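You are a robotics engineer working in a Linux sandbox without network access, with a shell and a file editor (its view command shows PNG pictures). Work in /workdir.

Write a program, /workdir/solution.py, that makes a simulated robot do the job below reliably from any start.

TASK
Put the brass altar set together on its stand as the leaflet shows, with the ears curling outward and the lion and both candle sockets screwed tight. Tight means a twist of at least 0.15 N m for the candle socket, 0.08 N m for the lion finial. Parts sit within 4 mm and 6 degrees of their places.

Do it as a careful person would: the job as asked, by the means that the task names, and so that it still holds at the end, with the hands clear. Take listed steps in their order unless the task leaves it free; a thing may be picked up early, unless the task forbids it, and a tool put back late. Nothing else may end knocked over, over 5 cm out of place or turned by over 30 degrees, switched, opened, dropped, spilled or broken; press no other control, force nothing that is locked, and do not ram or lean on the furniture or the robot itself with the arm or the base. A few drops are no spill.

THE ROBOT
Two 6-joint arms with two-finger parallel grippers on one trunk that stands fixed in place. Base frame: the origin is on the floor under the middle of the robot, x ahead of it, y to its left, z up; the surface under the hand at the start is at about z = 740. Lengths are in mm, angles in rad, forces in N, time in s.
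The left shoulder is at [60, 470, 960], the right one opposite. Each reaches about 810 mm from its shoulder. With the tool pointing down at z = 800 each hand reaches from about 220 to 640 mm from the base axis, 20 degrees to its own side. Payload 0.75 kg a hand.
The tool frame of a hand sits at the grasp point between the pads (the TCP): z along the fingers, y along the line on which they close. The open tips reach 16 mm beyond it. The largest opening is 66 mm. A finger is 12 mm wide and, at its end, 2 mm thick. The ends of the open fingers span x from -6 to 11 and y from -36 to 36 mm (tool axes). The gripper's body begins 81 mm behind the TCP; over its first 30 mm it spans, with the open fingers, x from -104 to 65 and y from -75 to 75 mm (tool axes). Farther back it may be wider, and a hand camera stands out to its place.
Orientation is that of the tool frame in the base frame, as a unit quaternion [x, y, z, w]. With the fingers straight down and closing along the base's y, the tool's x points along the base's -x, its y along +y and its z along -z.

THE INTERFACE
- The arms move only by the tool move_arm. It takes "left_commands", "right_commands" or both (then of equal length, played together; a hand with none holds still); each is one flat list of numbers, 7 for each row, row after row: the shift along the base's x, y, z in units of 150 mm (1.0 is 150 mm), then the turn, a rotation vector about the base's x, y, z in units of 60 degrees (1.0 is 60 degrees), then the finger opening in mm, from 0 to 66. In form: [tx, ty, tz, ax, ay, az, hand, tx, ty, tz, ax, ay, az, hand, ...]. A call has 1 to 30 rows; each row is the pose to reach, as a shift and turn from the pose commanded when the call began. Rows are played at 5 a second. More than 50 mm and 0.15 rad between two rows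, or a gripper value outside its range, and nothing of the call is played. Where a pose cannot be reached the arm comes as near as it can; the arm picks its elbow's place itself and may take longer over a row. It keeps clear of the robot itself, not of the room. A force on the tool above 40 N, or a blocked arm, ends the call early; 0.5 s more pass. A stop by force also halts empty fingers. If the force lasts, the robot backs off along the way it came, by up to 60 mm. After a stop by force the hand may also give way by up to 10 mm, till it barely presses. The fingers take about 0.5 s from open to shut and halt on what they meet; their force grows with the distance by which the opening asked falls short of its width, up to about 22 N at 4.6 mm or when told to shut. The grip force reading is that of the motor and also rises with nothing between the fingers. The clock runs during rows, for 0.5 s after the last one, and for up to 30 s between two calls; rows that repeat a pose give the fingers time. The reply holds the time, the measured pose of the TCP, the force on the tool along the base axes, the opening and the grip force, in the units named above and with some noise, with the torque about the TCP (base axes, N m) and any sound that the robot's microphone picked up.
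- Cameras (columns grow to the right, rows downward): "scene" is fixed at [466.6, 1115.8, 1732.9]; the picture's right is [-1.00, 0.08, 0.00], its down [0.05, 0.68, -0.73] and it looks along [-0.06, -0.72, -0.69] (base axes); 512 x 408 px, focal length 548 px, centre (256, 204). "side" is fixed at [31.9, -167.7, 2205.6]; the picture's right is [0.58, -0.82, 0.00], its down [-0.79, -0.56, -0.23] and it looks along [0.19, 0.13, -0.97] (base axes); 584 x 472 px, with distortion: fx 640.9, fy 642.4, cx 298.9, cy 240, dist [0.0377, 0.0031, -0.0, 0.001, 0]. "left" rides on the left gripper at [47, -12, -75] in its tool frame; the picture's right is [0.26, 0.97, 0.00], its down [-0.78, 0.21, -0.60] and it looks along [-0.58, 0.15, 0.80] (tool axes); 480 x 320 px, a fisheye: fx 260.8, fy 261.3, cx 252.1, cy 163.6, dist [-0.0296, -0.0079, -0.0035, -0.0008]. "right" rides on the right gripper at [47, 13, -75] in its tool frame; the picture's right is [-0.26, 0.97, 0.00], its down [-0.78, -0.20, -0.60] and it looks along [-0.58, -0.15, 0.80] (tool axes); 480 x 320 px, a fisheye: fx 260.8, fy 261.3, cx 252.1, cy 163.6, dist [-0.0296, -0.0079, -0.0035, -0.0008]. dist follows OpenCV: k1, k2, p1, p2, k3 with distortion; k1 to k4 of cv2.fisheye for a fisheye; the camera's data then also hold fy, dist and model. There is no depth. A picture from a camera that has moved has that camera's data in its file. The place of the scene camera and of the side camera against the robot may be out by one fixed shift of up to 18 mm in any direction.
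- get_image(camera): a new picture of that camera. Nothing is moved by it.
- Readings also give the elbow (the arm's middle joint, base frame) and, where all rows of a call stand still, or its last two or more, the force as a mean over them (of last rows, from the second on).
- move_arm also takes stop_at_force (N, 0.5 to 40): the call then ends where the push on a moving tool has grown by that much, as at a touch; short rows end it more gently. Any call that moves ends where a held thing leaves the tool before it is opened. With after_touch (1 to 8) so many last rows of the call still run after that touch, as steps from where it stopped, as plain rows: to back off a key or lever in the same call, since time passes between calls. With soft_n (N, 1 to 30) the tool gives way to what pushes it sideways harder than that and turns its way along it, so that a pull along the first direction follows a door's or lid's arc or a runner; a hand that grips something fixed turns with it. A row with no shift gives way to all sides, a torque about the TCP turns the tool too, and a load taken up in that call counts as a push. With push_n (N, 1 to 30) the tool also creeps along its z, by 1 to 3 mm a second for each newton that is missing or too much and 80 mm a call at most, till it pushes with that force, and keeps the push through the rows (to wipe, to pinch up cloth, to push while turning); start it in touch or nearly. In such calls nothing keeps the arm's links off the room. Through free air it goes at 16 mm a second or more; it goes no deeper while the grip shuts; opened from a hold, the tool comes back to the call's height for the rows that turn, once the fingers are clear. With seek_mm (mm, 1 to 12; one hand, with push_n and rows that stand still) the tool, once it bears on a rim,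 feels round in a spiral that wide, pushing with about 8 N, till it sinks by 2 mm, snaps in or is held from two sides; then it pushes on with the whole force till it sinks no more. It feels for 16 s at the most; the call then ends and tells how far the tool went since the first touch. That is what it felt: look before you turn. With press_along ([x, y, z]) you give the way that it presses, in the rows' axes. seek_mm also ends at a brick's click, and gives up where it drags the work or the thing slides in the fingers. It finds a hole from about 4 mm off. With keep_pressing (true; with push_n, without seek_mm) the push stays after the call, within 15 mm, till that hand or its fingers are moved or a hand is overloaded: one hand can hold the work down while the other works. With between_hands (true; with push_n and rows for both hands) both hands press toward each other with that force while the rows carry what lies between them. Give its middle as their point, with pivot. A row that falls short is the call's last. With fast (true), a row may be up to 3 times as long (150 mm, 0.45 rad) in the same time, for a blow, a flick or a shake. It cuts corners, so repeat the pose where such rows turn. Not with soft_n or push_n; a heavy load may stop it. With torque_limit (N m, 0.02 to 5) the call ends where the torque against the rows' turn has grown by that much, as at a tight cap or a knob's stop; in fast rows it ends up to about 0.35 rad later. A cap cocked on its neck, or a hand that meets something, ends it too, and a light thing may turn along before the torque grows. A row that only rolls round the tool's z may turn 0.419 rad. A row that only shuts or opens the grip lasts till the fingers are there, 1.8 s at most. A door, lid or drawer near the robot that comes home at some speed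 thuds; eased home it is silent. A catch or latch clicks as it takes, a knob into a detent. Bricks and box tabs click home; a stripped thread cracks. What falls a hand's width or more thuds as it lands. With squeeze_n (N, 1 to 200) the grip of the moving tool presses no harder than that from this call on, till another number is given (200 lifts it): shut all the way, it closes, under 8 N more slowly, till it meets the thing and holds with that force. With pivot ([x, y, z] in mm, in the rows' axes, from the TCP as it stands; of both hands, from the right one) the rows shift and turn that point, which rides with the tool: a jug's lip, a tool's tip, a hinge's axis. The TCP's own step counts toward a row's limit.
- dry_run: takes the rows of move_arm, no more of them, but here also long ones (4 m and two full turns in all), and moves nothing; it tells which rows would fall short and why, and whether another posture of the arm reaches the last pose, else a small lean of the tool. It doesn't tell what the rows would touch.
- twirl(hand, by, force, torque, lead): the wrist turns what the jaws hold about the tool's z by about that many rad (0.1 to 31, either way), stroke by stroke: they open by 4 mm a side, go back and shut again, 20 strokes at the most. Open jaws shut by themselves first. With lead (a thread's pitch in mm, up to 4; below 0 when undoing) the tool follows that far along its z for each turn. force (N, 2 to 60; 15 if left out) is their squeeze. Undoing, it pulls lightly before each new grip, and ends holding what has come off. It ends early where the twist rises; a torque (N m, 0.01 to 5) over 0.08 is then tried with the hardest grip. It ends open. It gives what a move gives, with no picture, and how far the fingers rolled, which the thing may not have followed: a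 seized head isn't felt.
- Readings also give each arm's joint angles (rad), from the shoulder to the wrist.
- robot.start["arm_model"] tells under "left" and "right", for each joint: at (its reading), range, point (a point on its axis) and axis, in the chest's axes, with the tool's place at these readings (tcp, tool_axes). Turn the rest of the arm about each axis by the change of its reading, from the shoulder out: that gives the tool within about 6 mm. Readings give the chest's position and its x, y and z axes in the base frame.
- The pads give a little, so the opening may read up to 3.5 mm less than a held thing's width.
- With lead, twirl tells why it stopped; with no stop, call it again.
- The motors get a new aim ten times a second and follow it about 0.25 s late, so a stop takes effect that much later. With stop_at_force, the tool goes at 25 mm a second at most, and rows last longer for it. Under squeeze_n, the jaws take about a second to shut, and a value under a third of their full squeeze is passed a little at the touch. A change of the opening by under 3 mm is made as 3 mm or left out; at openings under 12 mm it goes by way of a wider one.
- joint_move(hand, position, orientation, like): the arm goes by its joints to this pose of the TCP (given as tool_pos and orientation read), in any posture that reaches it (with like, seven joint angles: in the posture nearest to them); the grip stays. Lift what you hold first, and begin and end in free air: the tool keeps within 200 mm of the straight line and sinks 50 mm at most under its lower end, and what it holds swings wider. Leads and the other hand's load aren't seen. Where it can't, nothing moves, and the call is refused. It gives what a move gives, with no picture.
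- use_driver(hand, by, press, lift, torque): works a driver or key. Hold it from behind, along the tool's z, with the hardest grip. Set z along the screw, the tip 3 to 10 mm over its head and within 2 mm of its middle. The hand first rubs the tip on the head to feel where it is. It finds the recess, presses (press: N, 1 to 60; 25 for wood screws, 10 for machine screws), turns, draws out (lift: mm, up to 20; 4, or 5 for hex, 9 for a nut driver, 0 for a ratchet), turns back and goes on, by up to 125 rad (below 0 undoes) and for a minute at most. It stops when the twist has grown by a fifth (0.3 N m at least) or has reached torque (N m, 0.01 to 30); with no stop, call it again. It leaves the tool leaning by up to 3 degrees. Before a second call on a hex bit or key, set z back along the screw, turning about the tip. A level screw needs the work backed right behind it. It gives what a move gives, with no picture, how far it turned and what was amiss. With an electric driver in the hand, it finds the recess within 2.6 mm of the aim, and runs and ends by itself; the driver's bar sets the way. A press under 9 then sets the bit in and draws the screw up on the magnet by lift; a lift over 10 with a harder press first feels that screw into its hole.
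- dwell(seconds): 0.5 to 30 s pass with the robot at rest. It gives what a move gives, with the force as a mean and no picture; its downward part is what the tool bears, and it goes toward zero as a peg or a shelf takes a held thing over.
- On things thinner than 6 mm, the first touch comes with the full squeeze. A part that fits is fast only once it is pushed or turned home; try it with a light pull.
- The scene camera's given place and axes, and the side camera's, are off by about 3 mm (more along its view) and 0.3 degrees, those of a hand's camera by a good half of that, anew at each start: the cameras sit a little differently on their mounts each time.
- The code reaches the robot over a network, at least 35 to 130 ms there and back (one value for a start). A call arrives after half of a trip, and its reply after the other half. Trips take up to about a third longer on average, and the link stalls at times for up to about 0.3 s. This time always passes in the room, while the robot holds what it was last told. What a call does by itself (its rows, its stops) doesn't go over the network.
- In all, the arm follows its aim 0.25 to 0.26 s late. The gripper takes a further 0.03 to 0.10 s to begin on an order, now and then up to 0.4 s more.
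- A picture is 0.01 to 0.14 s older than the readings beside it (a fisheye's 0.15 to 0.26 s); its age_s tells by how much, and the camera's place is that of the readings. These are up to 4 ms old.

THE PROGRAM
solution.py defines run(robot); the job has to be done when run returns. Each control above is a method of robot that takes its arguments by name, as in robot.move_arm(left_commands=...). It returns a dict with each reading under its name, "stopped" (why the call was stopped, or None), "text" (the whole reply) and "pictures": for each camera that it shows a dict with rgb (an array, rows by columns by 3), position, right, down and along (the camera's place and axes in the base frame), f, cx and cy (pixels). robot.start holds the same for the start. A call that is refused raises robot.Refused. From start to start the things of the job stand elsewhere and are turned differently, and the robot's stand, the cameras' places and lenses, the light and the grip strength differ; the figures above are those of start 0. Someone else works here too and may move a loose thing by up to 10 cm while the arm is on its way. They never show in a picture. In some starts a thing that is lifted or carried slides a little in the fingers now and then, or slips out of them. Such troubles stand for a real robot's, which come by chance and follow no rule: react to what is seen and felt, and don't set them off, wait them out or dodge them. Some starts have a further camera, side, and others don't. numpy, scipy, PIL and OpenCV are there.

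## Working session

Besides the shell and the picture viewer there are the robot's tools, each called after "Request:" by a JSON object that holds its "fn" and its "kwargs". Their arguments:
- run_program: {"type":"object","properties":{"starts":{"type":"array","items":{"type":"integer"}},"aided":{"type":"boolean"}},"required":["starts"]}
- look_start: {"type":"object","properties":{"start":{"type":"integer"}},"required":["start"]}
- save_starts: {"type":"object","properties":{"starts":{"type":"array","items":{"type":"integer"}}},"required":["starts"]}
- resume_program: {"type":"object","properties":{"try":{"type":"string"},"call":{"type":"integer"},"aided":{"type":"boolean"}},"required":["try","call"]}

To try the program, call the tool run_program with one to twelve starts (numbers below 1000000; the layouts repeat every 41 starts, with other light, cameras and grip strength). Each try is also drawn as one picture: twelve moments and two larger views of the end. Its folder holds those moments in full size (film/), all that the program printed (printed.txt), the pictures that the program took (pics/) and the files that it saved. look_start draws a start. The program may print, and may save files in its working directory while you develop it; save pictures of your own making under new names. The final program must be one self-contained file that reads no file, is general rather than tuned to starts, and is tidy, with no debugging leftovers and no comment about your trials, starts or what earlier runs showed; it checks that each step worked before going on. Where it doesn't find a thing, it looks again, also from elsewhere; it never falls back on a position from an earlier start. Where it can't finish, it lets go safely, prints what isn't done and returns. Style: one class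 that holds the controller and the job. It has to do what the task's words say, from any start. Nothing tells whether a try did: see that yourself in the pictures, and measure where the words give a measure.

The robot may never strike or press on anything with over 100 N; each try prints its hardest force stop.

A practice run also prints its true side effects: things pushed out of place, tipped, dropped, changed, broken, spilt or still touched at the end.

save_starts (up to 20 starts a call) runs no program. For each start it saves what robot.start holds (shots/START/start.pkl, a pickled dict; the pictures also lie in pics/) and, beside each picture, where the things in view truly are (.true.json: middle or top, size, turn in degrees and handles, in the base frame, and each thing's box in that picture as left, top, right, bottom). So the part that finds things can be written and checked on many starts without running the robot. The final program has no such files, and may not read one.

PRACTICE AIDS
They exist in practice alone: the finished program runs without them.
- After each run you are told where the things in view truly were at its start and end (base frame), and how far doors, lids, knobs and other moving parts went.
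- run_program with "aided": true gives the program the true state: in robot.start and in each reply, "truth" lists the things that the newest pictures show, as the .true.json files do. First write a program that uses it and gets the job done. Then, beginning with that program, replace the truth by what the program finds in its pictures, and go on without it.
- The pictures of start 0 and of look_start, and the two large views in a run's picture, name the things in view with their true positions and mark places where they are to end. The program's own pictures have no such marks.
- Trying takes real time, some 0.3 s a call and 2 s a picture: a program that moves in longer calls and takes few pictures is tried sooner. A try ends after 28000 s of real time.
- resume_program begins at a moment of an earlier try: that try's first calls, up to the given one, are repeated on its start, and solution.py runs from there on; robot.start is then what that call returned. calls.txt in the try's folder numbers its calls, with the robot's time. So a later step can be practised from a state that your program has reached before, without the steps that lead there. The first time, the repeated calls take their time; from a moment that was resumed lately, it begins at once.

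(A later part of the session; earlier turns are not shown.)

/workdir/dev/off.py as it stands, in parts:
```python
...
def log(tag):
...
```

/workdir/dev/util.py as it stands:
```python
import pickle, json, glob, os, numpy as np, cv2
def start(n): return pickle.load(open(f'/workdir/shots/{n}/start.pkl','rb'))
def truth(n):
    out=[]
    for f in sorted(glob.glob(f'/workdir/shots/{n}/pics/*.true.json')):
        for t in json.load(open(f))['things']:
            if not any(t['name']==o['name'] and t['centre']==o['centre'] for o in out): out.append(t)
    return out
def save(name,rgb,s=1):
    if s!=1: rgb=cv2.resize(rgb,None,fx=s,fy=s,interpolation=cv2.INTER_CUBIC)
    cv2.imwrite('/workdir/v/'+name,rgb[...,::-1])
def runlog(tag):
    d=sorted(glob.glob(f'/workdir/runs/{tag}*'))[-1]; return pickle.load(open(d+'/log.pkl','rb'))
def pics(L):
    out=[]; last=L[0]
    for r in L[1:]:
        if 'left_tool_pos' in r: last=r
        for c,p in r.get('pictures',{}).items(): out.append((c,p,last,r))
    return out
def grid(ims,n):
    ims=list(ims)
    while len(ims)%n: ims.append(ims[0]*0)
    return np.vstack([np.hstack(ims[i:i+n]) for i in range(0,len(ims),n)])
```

```bash
cd /workdir; cat src/d_parts.py
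```

```text
from c_arm import *


# ---------------------------------------------------------------- the parts

def bored(profile, bore=4.6, n=36):
    top = profile[-1][1]
    return turned([(bore, 0)] + profile + [(bore, top), (bore - 0.8, top - 1)], n=n)


def grips(point, width, pitches, yaws=(0,), bite=6.0, cost=0.0):
    """Tool poses in a part's frame that pinch it level at a point, which lies bite beyond the TCP."""
    return [Rec(T=at(*point, yaw * DEG) @ pose(turn=(0, -pitch * DEG, 0)) @ DOWN @ at(-2.5, 0, -bite),
                point=np.array(point, float), width=width, least=max(width - 6, 0.4 * width),
                cost=cost + 0.5 * (pitch * DEG) ** 2)
            for pitch in pitches for yaw in yaws]


def opening_for(width):
    return min(width + 16, 66)


def grounded(shape, T):
    """A part's pose, shifted so that it rests on the origin."""
    points = carry(T, shape.V)
    return pose(-np.r_[points[:, :2].mean(0), points[:, 2].min()]) @ T


def either_way(form, T):
    """A pose and, for a round part that lies, the one in which it points the other way."""
    return [T] + [about(pose(carry(T, form.mesh.middle)), at(yaw=np.pi)) @ T] * int(form.turns > 2 and lean_of(T) > 1)


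def part(pieces, solids, kg=0.0, turns=24, holds=(), sides=(), stands=True, thread=None, drags=()):
    """A kind of part. It looks the same after each of so many turns; sides are its ways to lie (dip, roll), the two
    steadiest first, and drags are holds that only serve to slide it along the table."""
    shape = mesh(pieces)
    holds = [hold for hold in holds if clearance(hold.T, GRIPPER_BALLS, solids) > 4]
    spots = np.r_[shape.V, shape.V[shape.Q].mean(1)]
    balls, apart = [], np.full(len(spots), np.inf)
    while len(balls) < 20 or apart.max() > 16 and len(balls) < 70:
        balls.append(np.r_[spots[apart.argmax()], 3.0])
        apart = np.minimum(apart, length(spots - balls[-1][:3]))
    rests = [np.eye(4)] * stands + [grounded(shape, pose(turn=(0, (90 + dip) * DEG, 0)) @ at(yaw=roll * DEG))
                                    for dip, roll in sides]
    return Rec(mesh=shape, solids=solids, kg=kg, turns=turns, holds=holds, drags=holds + list(drags), thread=thread,
               balls=np.array(balls), rests=rests, steady=stands + 2 * (turns == 1),
               stuff=np.bincount(shape.stuff).argmax())


def threaded(turns, firm, press, height, width, bite, flats=None, purchase=1.0):
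    """A part that runs down its thread in so many turns and is tight at a firm twist (N m, with a margin and at the
    least). It is pressed down (N, at first and at most) and turned by a grip at a height, at best with the fingers on
    flats at these angles. Purchase is the twist that its base takes for each N on it before it turns along."""
    return Rec(turns=turns, firm=firm, press=press, flats=flats, purchase=purchase,
               holds=grips((0, 0, height), width, (0, 8, 15, 25, 35, 45, 55, -8, -15, -25, -35, -45), bite=bite))


STAND_FLOOR, STAND_TOP, STICK_X, ROD_TOP = 24.2, 31.0, 138.2, 163.8
EAR_BAND = [(-4.5, 0, 4.5, 0), (-4.5, 19.3, 4.5, 19.3), (-6.1, 19.9, 7, 19.4), (0, 38.5, 13.8, 35.6),
            (2.3, 45.7, 13.7, 45.7), (1.2, 57.2, 12.4, 56.9), (4.1, 69, 14.8, 65.8), (11.9, 82.4, 16.8, 70),
            (19.5, 84.7, 22.7, 67.7), (28.1, 82.2, 29.4, 72.9)]
FINGER_RINGS = [(-80.3, -14.1, 15.8, 7.9, 29), (-60.7, -16, 20.2, 6.4, 26.1), (-50.3, -23.8, 29.9, 6, 25.6),
                (-35.2, -19.1, 19.3, 4.9, 22.8), (-26.2, -16, 17.3, 4.1, 19.8), (16, -1.1, 8.8, 0, 1.5)]
FINGERS = [mesh([loft([[(x1, s * y1, z), (x0, s * y1, z), (x0, s * y0, z), (x1, s * y0, z)][::s]
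                       for z, x0, x1, y0, y1 in FINGER_RINGS], DARK)]) for s in (1, -1)]
ANY_PITCH = (-90, -75, -60, -45, -30, -15, 0, 15, 30, 45, 60, 75, 90)

KINDS = {
    "stand": part(
        [boxy([(1, 1, 11), (190, 58, 11), (190, 58, STAND_TOP), (175, 41, STAND_TOP)], WOOD, capped=False),
         boxy([(97, 54, STAND_TOP), (43.2, 32.2, STAND_TOP), (43.2, 32.2, STAND_FLOOR), (1, 1, STAND_FLOOR)],
              [WOOD, WOOD, RED], capped=False)]
        + [turned([(52, STAND_TOP), (37.4, STAND_TOP), (37.4, STAND_FLOOR), (1, STAND_FLOOR)], [WOOD, WOOD, RED], 48,
                  at(x), False) for x in (-STICK_X, STICK_X)],
        [solid(190, 58, 0, STAND_TOP)], turns=2),
    "rack": part([boxy([(100, 30, 0), (100, 30, 24)], PINE)], [solid(100, 30, 0, 24)], turns=2),
    "burner": part(
        [boxy([(41.1, 30.2, 0), (41.1, 30.2, 9)]),
         boxy([(29.9, 16.9, 34.8, 11.9), (42.2, 30.8, 36.6, 15.5), (50.6, 33.1, 53.4, 21), (52.8, 36.4, 62.8, 22.5),
               (49.6, 33.7, 73, 21.3), (38.5, 26.1, 87.7, 16.8), (38.6, 26.2, 97.3, 16.2), (40.2, 27.6, 100.9, 17.3),
               (40.6, 28, 102.6, 18.7), (35.9, 25, 102.7, 16.2), (34.8, 24.6, 86.4, 14.6)])]
        + [boxy([(9, 7.8, 54.3), (9, 7.8, 76.9), (5.5, 4.7, 76.9), (5.5, 4.7, 60)], place=at(x)) for x in (-59.2, 59.2)]
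        + [turned([(5.2, 9), (5.2, 35)], n=12, place=at(x, y)) for x in (-30, 30) for y in (-20, 20)],
        [solid(41, 30, 0, 40), solid(53, 36.5, 36, 78, 21), solid(41, 28, 78, 103, 16), solid(68, 8, 54, 77)],
        0.5, 2, grips((0, 0, 95), 56, (-55, -45, -30, -15, 0, 15, 30, 45, 55, 65), bite=6),
        drags=[hold for z, pitch in ((95, 0), (95, 20), (95, 35), (98, 43), (101, 50), (103, 60))
               for hold in grips((37.5, 0, z), 5, {pitch, -pitch}, (90, 270), 9, 1.0 + (z - 95) / 5)]
        + grips((61, 0, 67), 16, (30, 45, 60, 75), (180,), 11, 1.0)
        + grips((64, 0, 67), 16, (45, 52, 60, 68, 75), (167, 193), 11, 1.8)),
    "ear": part(
        [loft([[(x1, 3.8, z1), (x0, 3.8, z0), (x0, -3.8, z0), (x1, -3.8, z1)] for x0, z0, x1, z1 in EAR_BAND], BRASS)],
        [solid(10, 4, 0, 66, x=4), solid(13, 4, 66, 85, x=16)],
        0.06, 1, grips((6.5, 0, 55), 7.5, ANY_PITCH, (0, 180), 8) + grips((10, 0, 69), 7.5, ANY_PITCH, (0, 180), 8, 0.7)
        + grips((4, 0, 29), 7.5, (-135, -110, -90, -70, 70, 90, 110, 135), (0, 180), 8, 0.3)
        + grips((7, 0, 52), 11.5, (-120, -105, -90, -75, -60, 60, 75, 90, 105, 120), (90, 270), 14, 1.5),
        [(0, 90), (0, -90), (-18.9, 0), (11.7, 180)], stands=False),
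    "lid": part(
        [boxy([(35, 23, 0, 14.8), (35, 23.5, 5.9, 13), (39.6, 27.2, 6, 17.3), (40.6, 28.1, 15.8, 18.6),
               (35.4, 23.9, 20.3, 14.4), (27.4, 19.2, 28.4, 12), (13.2, 11.9, 33.9, 6.7)]),
         turned([(2.1, 30), (2.1, 42.6)], STEEL, 12)],
        [solid(41, 28, 0, 19, 16), solid(29, 20, 19, 33, 12), drum(3, 33, 43)],
        0.12, 2, grips((0, 0, 13.5), 56, (-45, -30, -15, 0, 15, 30, 45, 55), bite=12)
        + grips((0, 0, 40), 4, (-45, -30, 0, 30, 45, 60), range(0, 180, 20), 14, 2.0)),
    "lion": part(
        [turned([(3.5, 4), (3.8, 0), (13.8, 0), (13.8, 9.5)]), blob((-3.5, 0, 18.7), (12.1, 9, 7.8), 1.6),
         blob((3.4, 0, 25.5), (8.7, 8.6, 9.1)), blob((4.2, 0, 37.5), (9.5, 9.6, 11.5), -2.4),
         blob((12.5, 0, 36.9), (5.7, 5, 4.1)), blob((-12.5, 0, 28.6), (3.8, 3.7, 10.6))]
        + [blob((5.2, y, 48.1), (2.3, 2.3, 2.3)) for y in (-7.8, 7.8)]
        + [loft([circle(2.5, 9.5, 12) + (10.9, y, 0), circle(2.5, 27, 12) + (7.9, y, 0)], BRASS) for y in (-6.1, 6.1)],
        [drum(14, 0, 10), solid(17, 10, 10, 50, 9, x=1)],
        0.08, 1, grips((0, 0, 6), 27.6, (-135, -110, -90, -75, -60, -50, -40, -32, 32, 40, 50, 60, 75, 90, 110, 135),
                       (60, 75, 90, 105, 120, 240, 255, 270, 285, 300), 10)
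        + grips((0, 0, 5.5), 26, (-45, -30, -15, 0, 15, 30, 45, 60), (-22.5, 22.5, 157.5, 202.5), 12.5),
        [(7.5, 90), (7.5, -90), (-7, 0), (-5, 180)],
        thread=threaded(6, (0.21, 0.15), (11, 14), 5.5, 27, 12.5, np.array([-22.5, 22.5]) * DEG)),
    "foot": part(
        [turned([(35, 0), (36, 8.5), (32, 8.7), (32.5, 12.1), (27.2, 15.4), (19, 21.6), (12.6, 29.4), (12.2, 35.7),
                 (13.2, 37.6), (14.3, 40), (13.4, 41.8)], n=48), turned([(2.8, 38), (2.8, ROD_TOP)], STEEL, 16)],
        [drum(36, 0, 14), drum(22, 14, 24), drum(14.5, 24, 42), drum(3, 42, 164)],
        0.3, 24, grips((0, 0, 100), 6, ANY_PITCH, bite=8) + grips((0, 0, 37), 27, (-105, *ANY_PITCH, 105), bite=10)
        + grips((0, 0, 125), 6, (-75, -68, -60, 60, 68, 75), bite=11, cost=0.5), [(11.4, 0)]),
    "baluster": part(
        [bored([(13.4, 0), (14.7, 1.9), (17.5, 6.3), (19.8, 12.2), (20.5, 17.1), (19.2, 23.9), (16.8, 29.1),
                (12.6, 36.5), (11.9, 42.1), (12.5, 46)])],
        [drum(20.5, 0, 30), drum(14, 30, 46)],
        0.15, 24, grips((0, 0, 20), 41, ANY_PITCH, bite=8) + grips((0, 0, 41), 25, ANY_PITCH, bite=10), [(10, 0)]),
    "catcher": part(
        [bored([(11.9, 0), (19.6, 3), (31.1, 8.2), (42.4, 12.2), (42.7, 13.3), (30, 9.1), (18, 6), (10.2, 6.6),
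                (10.4, 22.6), (12, 25.1), (12.6, 26)], n=48)],
        [drum(20, 0, 7), drum(43, 7, 13.5), drum(12.6, 13, 26)],
        0.12, 24, grips((0, 0, 20), 23, (-45, -30, -15, 0, 15, 30, 45, 55), bite=10)),
    "sleeve": part(
        [bored([(12.4, 0), (12.4, 3.9), (9.4, 7.1), (9.4, 15.9), (11.8, 20), (9.4, 24.1), (9.4, 32.9), (12.4, 36.1),
                (12.4, 40)])],
        [drum(12.5, 0, 40)], 0.06, 24, grips((0, 0, 24), 23, ANY_PITCH, bite=8), [(0, 0)]),
    "socket": part(
        [turned([(12.4, 0), (13.4, 11.8), (12.3, 13.5), (13.1, 29.6), (15.2, 31.6), (15.6, 32), (10.3, 32),
                 (10.3, 15)])],
        [drum(13.5, 0, 29), drum(15.6, 29, 32)], 0.06, 24, grips((0, 0, 19), 27, ANY_PITCH, bite=9), [(-4, 0)],
        thread=threaded(4, (0.25, 0.17), (10, 25), 20, 28, 11, purchase=0.0125)),
    "candle": part(
        [turned([(7.8, 0), (7.8, 65.6), (3.1, 71.9)], RED, 24)],
        [drum(8, 0, 76)], 0.015, 24,
        grips((0, 0, 52), 16, ANY_PITCH, bite=8)
        + grips((0, 0, 31), 16, (-105, -90, -75, -60, 60, 75, 90, 105), bite=8)
        + grips((0, 0, 45), 16, (-90, -75, -60, -45, 45, 60, 75, 90), bite=11.5, cost=1.5), [(0, 0)]),
}
RACK_SLOTS = [("candle", -80), ("ear", -32.3), ("ear", 23.6), ("candle", 80)]
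RACKED = ("ear", "candle")
RACK_FLOOR = 5.0


def spot_at(T):
    """A place on the table, as a seat."""
    return Rec(base=None, T=T, rise=0.0, play=2.0, rest=0.0, snug=False)


def seats_on(stand):
    """The parts' places in the leaflet's order. A part enters its seat from rise above it, has some play there, and
    stays at rest above it until it is screwed down. A snug one has to be pressed home."""
    def seat(kind, base, T, rise, play, rest=0.0, snug=False):
        seats.append(Rec(kind=kind, base=base, T=T, rise=rise, play=play, rest=rest, snug=snug, thing=None,
                         turn=np.eye(4), turned=0.0, run=0.0, done=False))
        return seats[-1]

    seats, ground = [], Rec(thing=stand, base=None, done=True)
    burner = seat("burner", ground, at(z=STAND_FLOOR), 6.8, 1.5)
    for yaw in (0, np.pi):
        seat("ear", burner, at(yaw=yaw) @ at(59.2, 0, 58.8), 18.2, 0.8)
    seat("lion", seat("lid", burner, at(z=96.4), 6.2, 1.0), at(z=34.6, yaw=5 * DEG), 8.0, 0.6, 6.2)
    feet = [seat("foot", ground, at(x, 0, STAND_FLOOR), 6.8, 1.0) for x in (-STICK_X, STICK_X)]
    for kind, z in (("baluster", 41.8), ("catcher", 87.8), ("sleeve", 113.8)):
        for foot in feet:
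            seat(kind, foot, at(z=z), ROD_TOP - z, 0.8)
    for socket in [seat("socket", foot, at(z=153.8), ROD_TOP - 153.8, 0.6, 3.8) for foot in feet]:
        seat("candle", socket, at(z=15), 17, 1.2, snug=True)
    return seats
```

```bash
cd /workdir/dev; export OMP_NUM_THREADS=1; python - <<'E'
from off import *
calls,seen=log('042_start118')
prev=None
for n in sorted(calls):
    tr=calls[n][2].get('truth') or []
    c=[(np.round(t['centre']).astype(int).tolist(),t['tilt']) for t in tr if 'candle' in t['name'] and 'altar candle'==t['name']]
    if c and (n<5 or n>560) and c!=prev and (n<660 or n>790):
        print(n,c); prev=c
E
```

```text
0 [([248, -160, 781], 0), ([243, -320, 781], 0)]
561 [([248, -161, 781], 0), ([242, -321, 781], 0)]
583 [([248, -161, 781], 1), ([242, -321, 781], 0)]
584 [([248, -161, 816], 1), ([242, -320, 781], 0)]
586 [([248, -175, 849], 40), ([242, -320, 781], 0)]
587 [([251, -115, 760], 116), ([242, -320, 781], 0)]
603 [([251, -115, 760], 116), ([242, -320, 781], 1)]
604 [([251, -115, 760], 116), ([240, -321, 815], 0)]
606 [([251, -115, 760], 116), ([408, -26, 1011], 0)]
608 [([251, -115, 760], 116), ([408, -27, 998], 1)]
610 [([251, -115, 760], 116), ([408, -28, 998], 1)]
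612 [([251, -115, 760], 116), ([408, -27, 993], 0)]
614 [([251, -115, 760], 116), ([408, -28, 985], 1)]
617 [([251, -115, 760], 116), ([408, -27, 984], 0)]
619 [([251, -115, 760], 116), ([408, -27, 981], 0)]
621 [([251, -115, 760], 116), ([408, -27, 979], 0)]
623 [([251, -115, 760], 116), ([408, -27, 974], 1)]
625 [([251, -115, 760], 116), ([408, -27, 973], 0)]
639 [([252, -115, 760], 116), ([408, -27, 973], 0)]
640 [([251, -114, 794], 116), ([408, -27, 973], 0)]
642 [([268, 174, 887], 65), ([408, -27, 973], 0)]
643 [([360, 302, 1097], 173), ([408, -27, 973], 0)]
644 [([406, 247, 1002], 179), ([408, -27, 973], 0)]
646 [([406, 247, 992], 179), ([408, -27, 973], 0)]
648 [([407, 247, 992], 179), ([408, -27, 973], 0)]
649 [([407, 247, 991], 179), ([408, -27, 973], 0)]
651 [([407, 247, 988], 179), ([408, -27, 973], 0)]
653 [([407, 247, 980], 179), ([408, -27, 973], 0)]
656 [([407, 246, 980], 179), ([408, -27, 973], 0)]
657 [([407, 247, 979], 179), ([408, -27, 973], 0)]
659 [([407, 247, 976], 179), ([408, -27, 973], 0)]
791 [([408, 247, 973], 178), ([408, -27, 973], 0)]
793 [([408, 247, 973], 179), ([408, -27, 973], 0)]
797 [([408, 247, 973], 180), ([408, -27, 973], 0)]
804 [([407, 247, 973], 180), ([408, -27, 973], 0)]
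```

View /workdir/runs/042_start118/film.png

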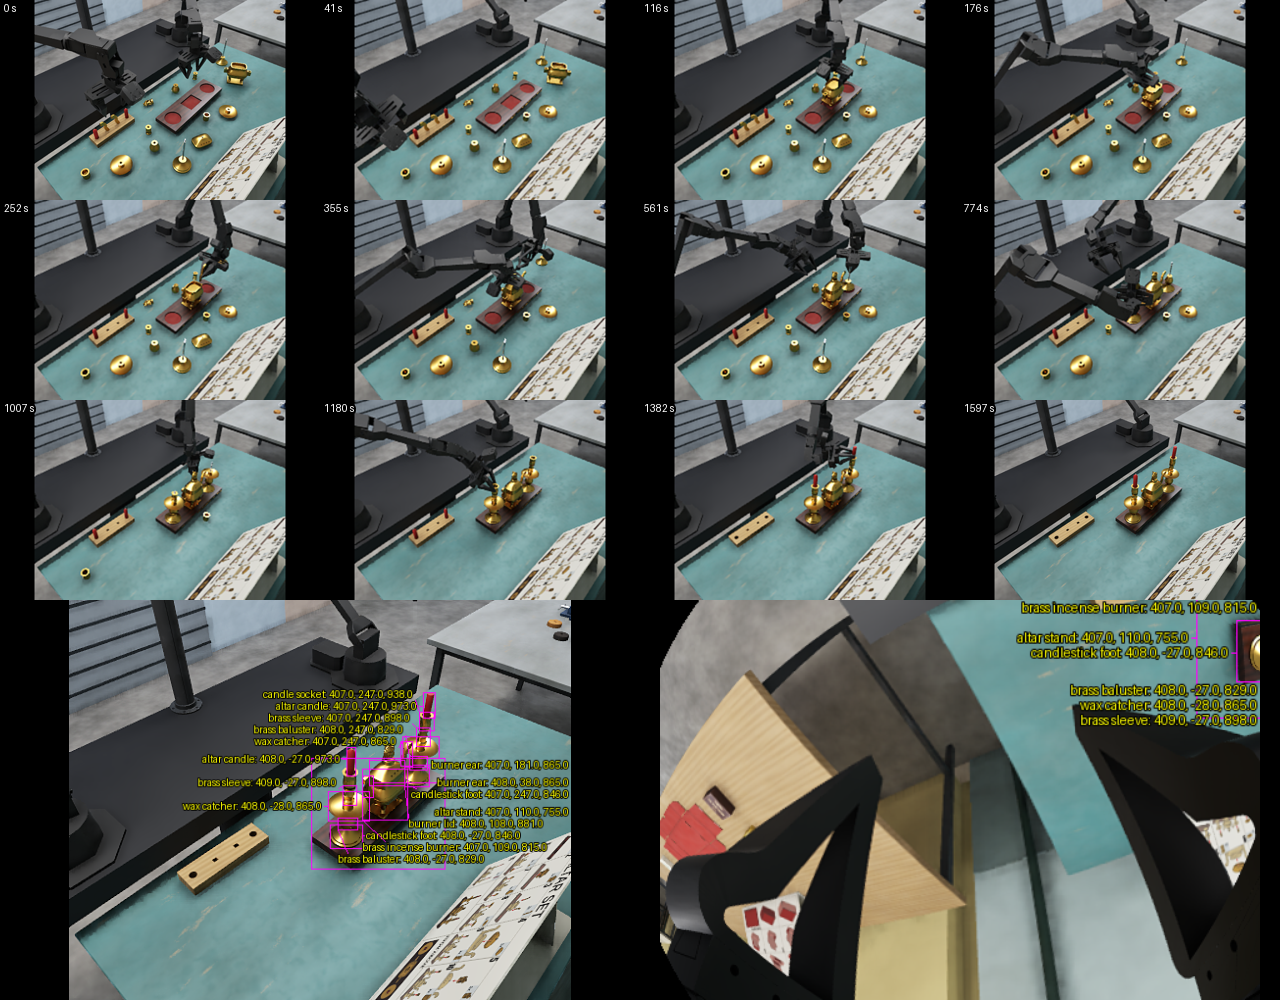

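```bash
cd /workdir; cat src/b_see.py; cat dev/wrap.py
```

```text
from a_geom import *


# ---------------------------------------------------------------- outlines in pictures

def stuff_maps(colour):
    """How much each pixel looks like each stuff, judged by its hue and brightness. Brass passes for pine, too."""
    def step(x):
        return 0.5 + 0.5 * np.tanh(x / 2)

    level, green, bright = np.log(colour + 12), colour[..., 1], colour.max(2)
    red, blue = level[..., 0] - level[..., 1], level[..., 2] - level[..., 1]
    table = (red < -0.12) & (blue > -0.15) & (green > 70)
    cast = np.median(blue[table]) if table.sum() > 2000 else 0.0
    sure = np.clip((bright - 15) / 35, 0.2, 1)  # the hue of a dark pixel is mostly grain
    red, blue = (red + 1.2 * cast) * sure, (blue - cast) * sure
    yellow = step((-blue - 0.19) / 0.04)
    pine = yellow * step((blue + 0.46) / 0.03) * step((red - 0.07) / 0.025) * step((205 - green) / 8)
    plain = 1 - yellow
    shine = plain * step((green - 238) / 5)
    teal = plain * step((-red - 0.15) / 0.03) * step((bright - 45) / 5)
    crimson = plain * step((red - 0.56) / 0.05)
    dark = (plain - teal) * step((62 - bright) / 5) * step((0.12 - red) / 0.03)
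    wood = np.maximum(plain - crimson - dark, 0) * step((red - 0.02) / 0.04) * step((190 - green) / 20)
    maps = {BRASS: yellow - pine + 0.7 * shine, WOOD: wood, RED: crimson, PINE: yellow, DARK: dark, TEAL: teal}
    return np.array([maps.get(stuff, 0 * red) * 255 for stuff in range(8)]).astype(np.uint8)


def read_camera(picture):
    """A hand camera's picture with its lens, its given pose, and what each pixel seems to show."""
    u, _, vt = np.linalg.svd(np.array([picture["right"], picture["down"], picture["along"]], float).T)
    given = pose(picture["position"])
    given[:3, :3] = u @ vt
    colour = cv2.GaussianBlur(np.asarray(picture["rgb"], np.float32), (0, 0), 0.6)
    black = cv2.morphologyEx((colour.max(2) < 5).astype(np.uint8), cv2.MORPH_OPEN, np.ones((5, 5)))
    return Rec(given=given, f=np.array([picture["f"], picture["fy"]], float), dist=picture["dist"], colour=colour,
               c=np.array([picture["cx"], picture["cy"]], float) - 0.5, stuff=stuff_maps(colour),
               valid=255 * cv2.erode(1 - black, np.ones((7, 7)), borderValue=0))


def sample(image, uv):
    """Bilinear values of an image at an array of pixels."""
    flat = uv.reshape(-1, 2).astype(np.float32)
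    count = len(flat)
    flat = np.resize(flat, (count // 1024 + 1, 1024, 2))
    out = cv2.remap(image, flat, None, cv2.INTER_LINEAR, borderMode=cv2.BORDER_REPLICATE)
    return out.reshape(-1, *image.shape[2:])[:count].reshape(uv.shape[:-1] + image.shape[2:])


def stuff_at(cam, stuff, uv):
    """How much the pixels look like the stuff that is named for each."""
    rows = cam.stuff.shape[1]
    spots = np.stack([uv[..., 0], np.clip(uv[..., 1], 0, rows - 1) + rows * np.asarray(stuff)], -1)
    return sample(cam.stuff.reshape(-1, cam.stuff.shape[2]), spots) / 255


def open_at(cam, uv):
    """Whether the pixels are in the picture and show something else than the dark robot."""
    return (sample(cam.valid, uv) == 255) & (stuff_at(cam, DARK, uv) < 0.5)


def some(rows, keep):
    return Rec(**{key: value[keep] for key, value in vars(rows).items()})


def visible_edges(cam, bodies, wanted, spacing=3.0):
    """The edge points of the wanted bodies that the camera should see, with the stuff on both of their sides."""
    found = []
    for index in wanted:
        m, T = bodies[index]
        middle = carry(T, m.middle)
        far = length(middle)
        if far < m.radius or np.arccos(middle[2] / far) - np.arcsin(m.radius / far) < 1.05:
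            e = edge_points(m, T, spacing / cam.f[0])
            e.body, e.X, e.M = np.full(len(e.x), index), carry(T, e.x), e.normal @ T[:3, :3].T
            found.append(vars(e))
    if not found:
        return None
    e = Rec(**{key: np.concatenate([f[key] for f in found]) for key in found[0]})
    e.uv = project(cam, e.X)
    e = some(e, (sample(cam.valid, e.uv) == 255) & (e.X[:, 2] > 5))
    e.size = length(e.X) / cam.f[0]
    depth, behind = first_hit(bodies, unit(e.X + e.M * (e.size * np.where(e.outline, 1.0, 0.2))[:, None]))
    e.outer = np.where(e.outline, behind, e.outer)
    e.step = project(cam, e.X + e.M * e.size[:, None]) - e.uv
    e.marked = (e.inner != e.outer) & (e.inner != STEEL)
    e = some(e, depth > length(e.X) - 1.0)
    return e if len(e.x) else None


def find_edges(cam, e, reach, lenient):
    """Looks across each edge point for the picture's edges: their offsets in pixels and how well they suit.
    An edge between other colours than were expected still counts by the lenient share."""
    offsets = np.arange(-reach - 2.5, reach + 2.6, 0.5)
    line = e.uv[:, None] + offsets[:, None] * e.step[:, None]
    along = unit(e.step)[:, None, ::-1] * [-1, 1]
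    colour = sum(sample(cam.colour, line + k * along) for k in (-1.2, 0, 1.2)) / 3
    own = stuff_at(cam, e.inner[:, None], line)
    change = length(colour[:, 6:-4] - colour[:, 4:-6])
    strength = change / (12 + 0.12 * colour[:, 5:-5].mean(2))
    within, beyond = np.maximum(own[:, :-10], own[:, 2:-8]), np.minimum(own[:, 10:], own[:, 8:-2])
    suits = np.where(e.marked[:, None], np.clip(within - beyond, lenient, 1), max(lenient, 0.4))
    dark = stuff_at(cam, DARK, line)
    suits = suits * np.where(((e.inner != DARK) & (e.outer != DARK))[:, None], 1 - 0.9 * dark[:, 10:], 1)
    score = suits * strength ** 2 / (strength ** 2 + 0.25) * (sample(cam.valid, line[:, 5:-5]) == 255)
    before, here, after = change[:, :-2], change[:, 1:-1], change[:, 2:]
    score = score[:, 1:-1] * ((here > before) & (here >= after))
    exact = offsets[6:-6] + 0.25 * (before - after) / np.minimum(before - 2 * here + after, -1e-3)
    best = np.argsort(-score, axis=1)[:, :4]
    e.scores = np.take_along_axis(score, best, 1)
    e.offsets = np.where(e.scores > 0, np.take_along_axis(exact, best, 1), 99.0)
    return e


def match(e, moved, sigma):
    """For each edge point, moved by so many pixels, the offset to its edge in the picture and the trust in it."""
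    odds = e.scores * np.exp(-0.5 * ((e.offsets - moved[:, None]) / sigma[:, None]) ** 2)
    total = odds.sum(1) + 1e-9
    return (odds * e.offsets).sum(1) / total, (odds * e.scores).sum(1) / (total + 0.12)


def support(cam, shape, T):
    """How well a picture bears out a mesh at a pose: the mean log odds, against chance, that it has its edges there."""
    e = visible_edges(cam, [(shape, inverse(cam.T) @ T)] + cam.bodies, [0], 2.0)
    if e is None:
        return 0.0
    find_edges(cam, e, 8, 0.3)
    near = (e.scores * np.exp(-0.5 * (e.offsets / 0.9) ** 2)).max(1)
    return np.log((near + 0.08) / (0.14 * e.scores.sum(1) + 0.08)).sum() / max(len(near), 30)


def contrast(cam, e, poses, gap):
    """For poses of a body in the camera's frame: the sum over its outline of its stuff inside less its stuff
    outside, and how many points of the outline are open to view."""
    inside, outside = (project(cam, carry(poses, e.x + e.normal * side)) for side in (-(min(gap, 3.0) + gap) / 2, gap))
    seen = open_at(cam, inside) & (sample(cam.valid, outside) == 255)
    return ((stuff_at(cam, e.inner, inside) - stuff_at(cam, e.inner, outside)) * seen).sum(-1), seen.sum(-1)


def best_pose(cams, shape, T, frame, reach, rng, rounds=4, tries=250):
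    """The pose of a mesh, within a reach of twists in a frame, whose outline suits the pictures best; its score."""
    score = 0.0
    for k in range(rounds):
        twists = rng.uniform(-1, 1, (tries, 6)) * reach * 0.45 ** k
        twists[0] = 0
        poses = about(frame, nudge(twists)) @ T
        lever = length(carry(T, shape.middle) - frame[:3, 3]) + shape.radius / 2
        coarse = (reach[:3].max() * lever + reach[3:].max()) * 0.45 ** k / 6
        total, seen, count = 0.0, 0.0, 0
        for cam in cams:
            back = inverse(cam.T)
            e = visible_edges(cam, [(shape, back @ T)] + cam.bodies, [0], 4.0)
            if e is not None and e.marked.sum() > 5:
                e = some(e, np.flatnonzero(e.marked)[::e.marked.sum() // 70 + 1])
                gain, points = contrast(cam, e, back @ poses, max(coarse, 1.5 * np.median(e.size)))
                total, seen, count = total + gain, seen + points, count + len(e.x)
        if not count:
            return T, 0.0
        scores = total / np.maximum(seen, 0.7 * np.max(seen) + 10)
        T, score = poses[scores.argmax()], scores.max()
        frame = about(frame, nudge(twists[scores.argmax()])) @ frame
    return T, score
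import pickle, time, os, sys, traceback, copy
np.set_printoptions(precision=2, suppress=True, linewidth=200)
RESUME, SAID, BEGUN, WALL, DROPS, NOSCREW, TILT = None, sys.stdout, time.time(), 7000, (), False, ()


def pack(reply):
    r = dict(reply)
    r['pictures'] = {c: {**p, 'rgb': cv2.imencode('.png', np.asarray(p['rgb']))[1]} for c, p in reply.get('pictures', {}).items()}
    return r


class Logged:
    def __init__(s, robot):
        s.robot, s.start, s.Refused, s.count, s.wall = robot, robot.start, robot.Refused, 0, 0.0
        s.f = open('log.pkl', 'wb'); s.truth = {}; s.clock = 0; s.old = {}
        s.put('start', {}, robot.start)

    def put(s, name, k, r):
        pickle.dump(('call', s.count, name, k, pack(r)), s.f); s.f.flush()
        s.clock = r.get('clock', s.clock)
        if r.get('truth'): s.truth = r['truth']

    def __getattr__(s, name):
        def call(**k):
            t = time.time(); s.count += 1
            if s.count in s.old:
                assert s.old[s.count][0] == name, (s.count, name)
                r = dict(s.old[s.count][2]); r['pictures'] = {c: {**p, 'rgb': cv2.imdecode(p['rgb'], 1)} for c, p in r['pictures'].items()}
                s.put(name, k, r)
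                return r
            r = getattr(s.robot, name)(**k); s.wall += time.time() - t
            s.put(name, k, r)
            return r
        return call


class Dev(AltarJob):
    def state(s):
        d = {k: v for k, v in vars(s).items() if k not in ('robot',)}
        forms = [t.form for t in s.things]
        for t in s.things: t.form = None
        b = pickle.dumps(d)
        for t, f in zip(s.things, forms): t.form = f
        return b

    def restore(s, b):
        vars(s).update(pickle.loads(b))
        for t in s.things: t.form = KINDS[t.kind]
        s.stand, s.rack = s.things[:2]
        for a in s.arms: vars(a).setdefault('misses', 0); vars(a).setdefault('first_gap', a.gap)
        for seat, new in zip(s.seats, seats_on(s.stand)):
            for k, v in vars(new).items(): vars(seat).setdefault(k, v)
            seat.T = new.T

    def mark(s, tag, *more):
        import zlib
        print(f'== {s.robot.count} t={s.robot.clock:.0f} cpu={time.process_time():.0f} {tag}', file=SAID, flush=True)
        if time.time() - BEGUN > WALL and tag != 'end': raise TimeoutError
        open(f'state_{s.robot.count}.z', 'wb').write(zlib.compress(s.state(), 1))

    def say(s, *a):
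        if s.robot.count + 1 in getattr(s.robot, 'old', ()): return
        print(f'[{s.robot.count}]', *a, file=SAID, flush=True)

    def screw(s, seat):
        if NOSCREW: seat.done = True
        else: super().screw(seat)

    def travel(s, arm, q, opening=None):
        t, dropped = arm.held, vars(s).setdefault('dropped', set())
        if t and t.kind in DROPS and t.kind not in dropped and arm.hold.width != 52:
            dropped.add(t.kind)
            far = np.random.default_rng(s.robot.count).choice([0, 0, 30, 50, 80])
            stops = np.array([arm.q, *s.route(arm, q, 0)[1]])
            way = np.concatenate([np.linspace(a, b, 60) for a, b in zip(stops, stops[1:])])
            k = np.argmax(length(s.tool(arm, way)[:, :3, 3] - s.tool(arm)[:3, 3]) >= far)
            if far and k: s.swing(arm, [way[k // 2], way[k]], 24.0)
            if t.kind in TILT:
                P = np.array([raised(s.tool(arm), h) @ pose(turn=(0, a * DEG, 0)) for a in (-70, -55, -40, 40, 55, 70) for h in (0, 25)])
                c = s.strain(arm, P) + s.crowding(arm, P, 50, t, []) + ramp(s.free_space(P @ t.T, t.form.balls, s.solids() + s.fixed_solids(arm)), 3, 10) + 3 * abs((P @ t.T)[:, 2, 2]) + (P[:, 2, 3] - P[0, 2, 3]) / 50
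                if c.min() < 12: Dev.travel(s, arm, s.joints(arm, P[c.argmin()]))
            s.say('DROP', t.kind, far, s.where(t)[:3, 3], 'lean', round(lean_of(s.where(t)) / DEG))
            s.fingers(arm, min(arm.gap + 10, 66))
            s.robot.dwell(seconds=0.5)
            s.fingers(arm, 0)
            s.say('STILL HELD', arm.gap)
            raise RuntimeError('still held')
        super().travel(arm, q, opening)

    def picture(s, arm):
        cam = super().picture(arm); cam.call = s.robot.count
        return cam

    def absorb(s, cam, *a, **k):
        before = [(None if t.lost else inverse(s.pose_camera(cam).T) @ s.where(t)) for t in s.things]
        out = super().absorb(cam, *a, **k)
        if hasattr(s.robot, 'f'):
            pickle.dump(('seen', getattr(cam, 'call', 0), cam.arm.hand, cam.T, [T for _, T in cam.bodies[:4]],
                         [(t.kind, b, inverse(cam.T) @ s.where(t), t.fit, t.holder is not None) for t, b in zip(s.things, before) if not t.lost]), s.robot.f)
        return out


def run(robot):
    global SAID, BEGUN
    t0, SAID = time.time(), open('said.txt', 'w')
    BEGUN = t0
    robot = Logged(robot)
    if RESUME:
        import zlib
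        job = Dev.__new__(Dev); job.robot = robot; robot.count = RESUME[1]
        if len(RESUME) > 2:
            with open(f'/workdir/runs/{RESUME[2]}/log.pkl', 'rb') as f:
                while RESUME[3] not in robot.old:
                    r = pickle.load(f)
                    if r[0] == 'call': robot.old[r[1]] = r[2:]
        job.restore(zlib.decompress(open(f'/workdir/runs/{RESUME[0]}/state_{RESUME[1]}.z', 'rb').read()))
    else:
        job = Dev(robot)
    try:
        job.work()
    except Exception:
        print(traceback.format_exc()[-500:])
    job.mark('end')
    print(f'wall {time.time() - t0:.0f} in calls {robot.wall:.0f}')
```

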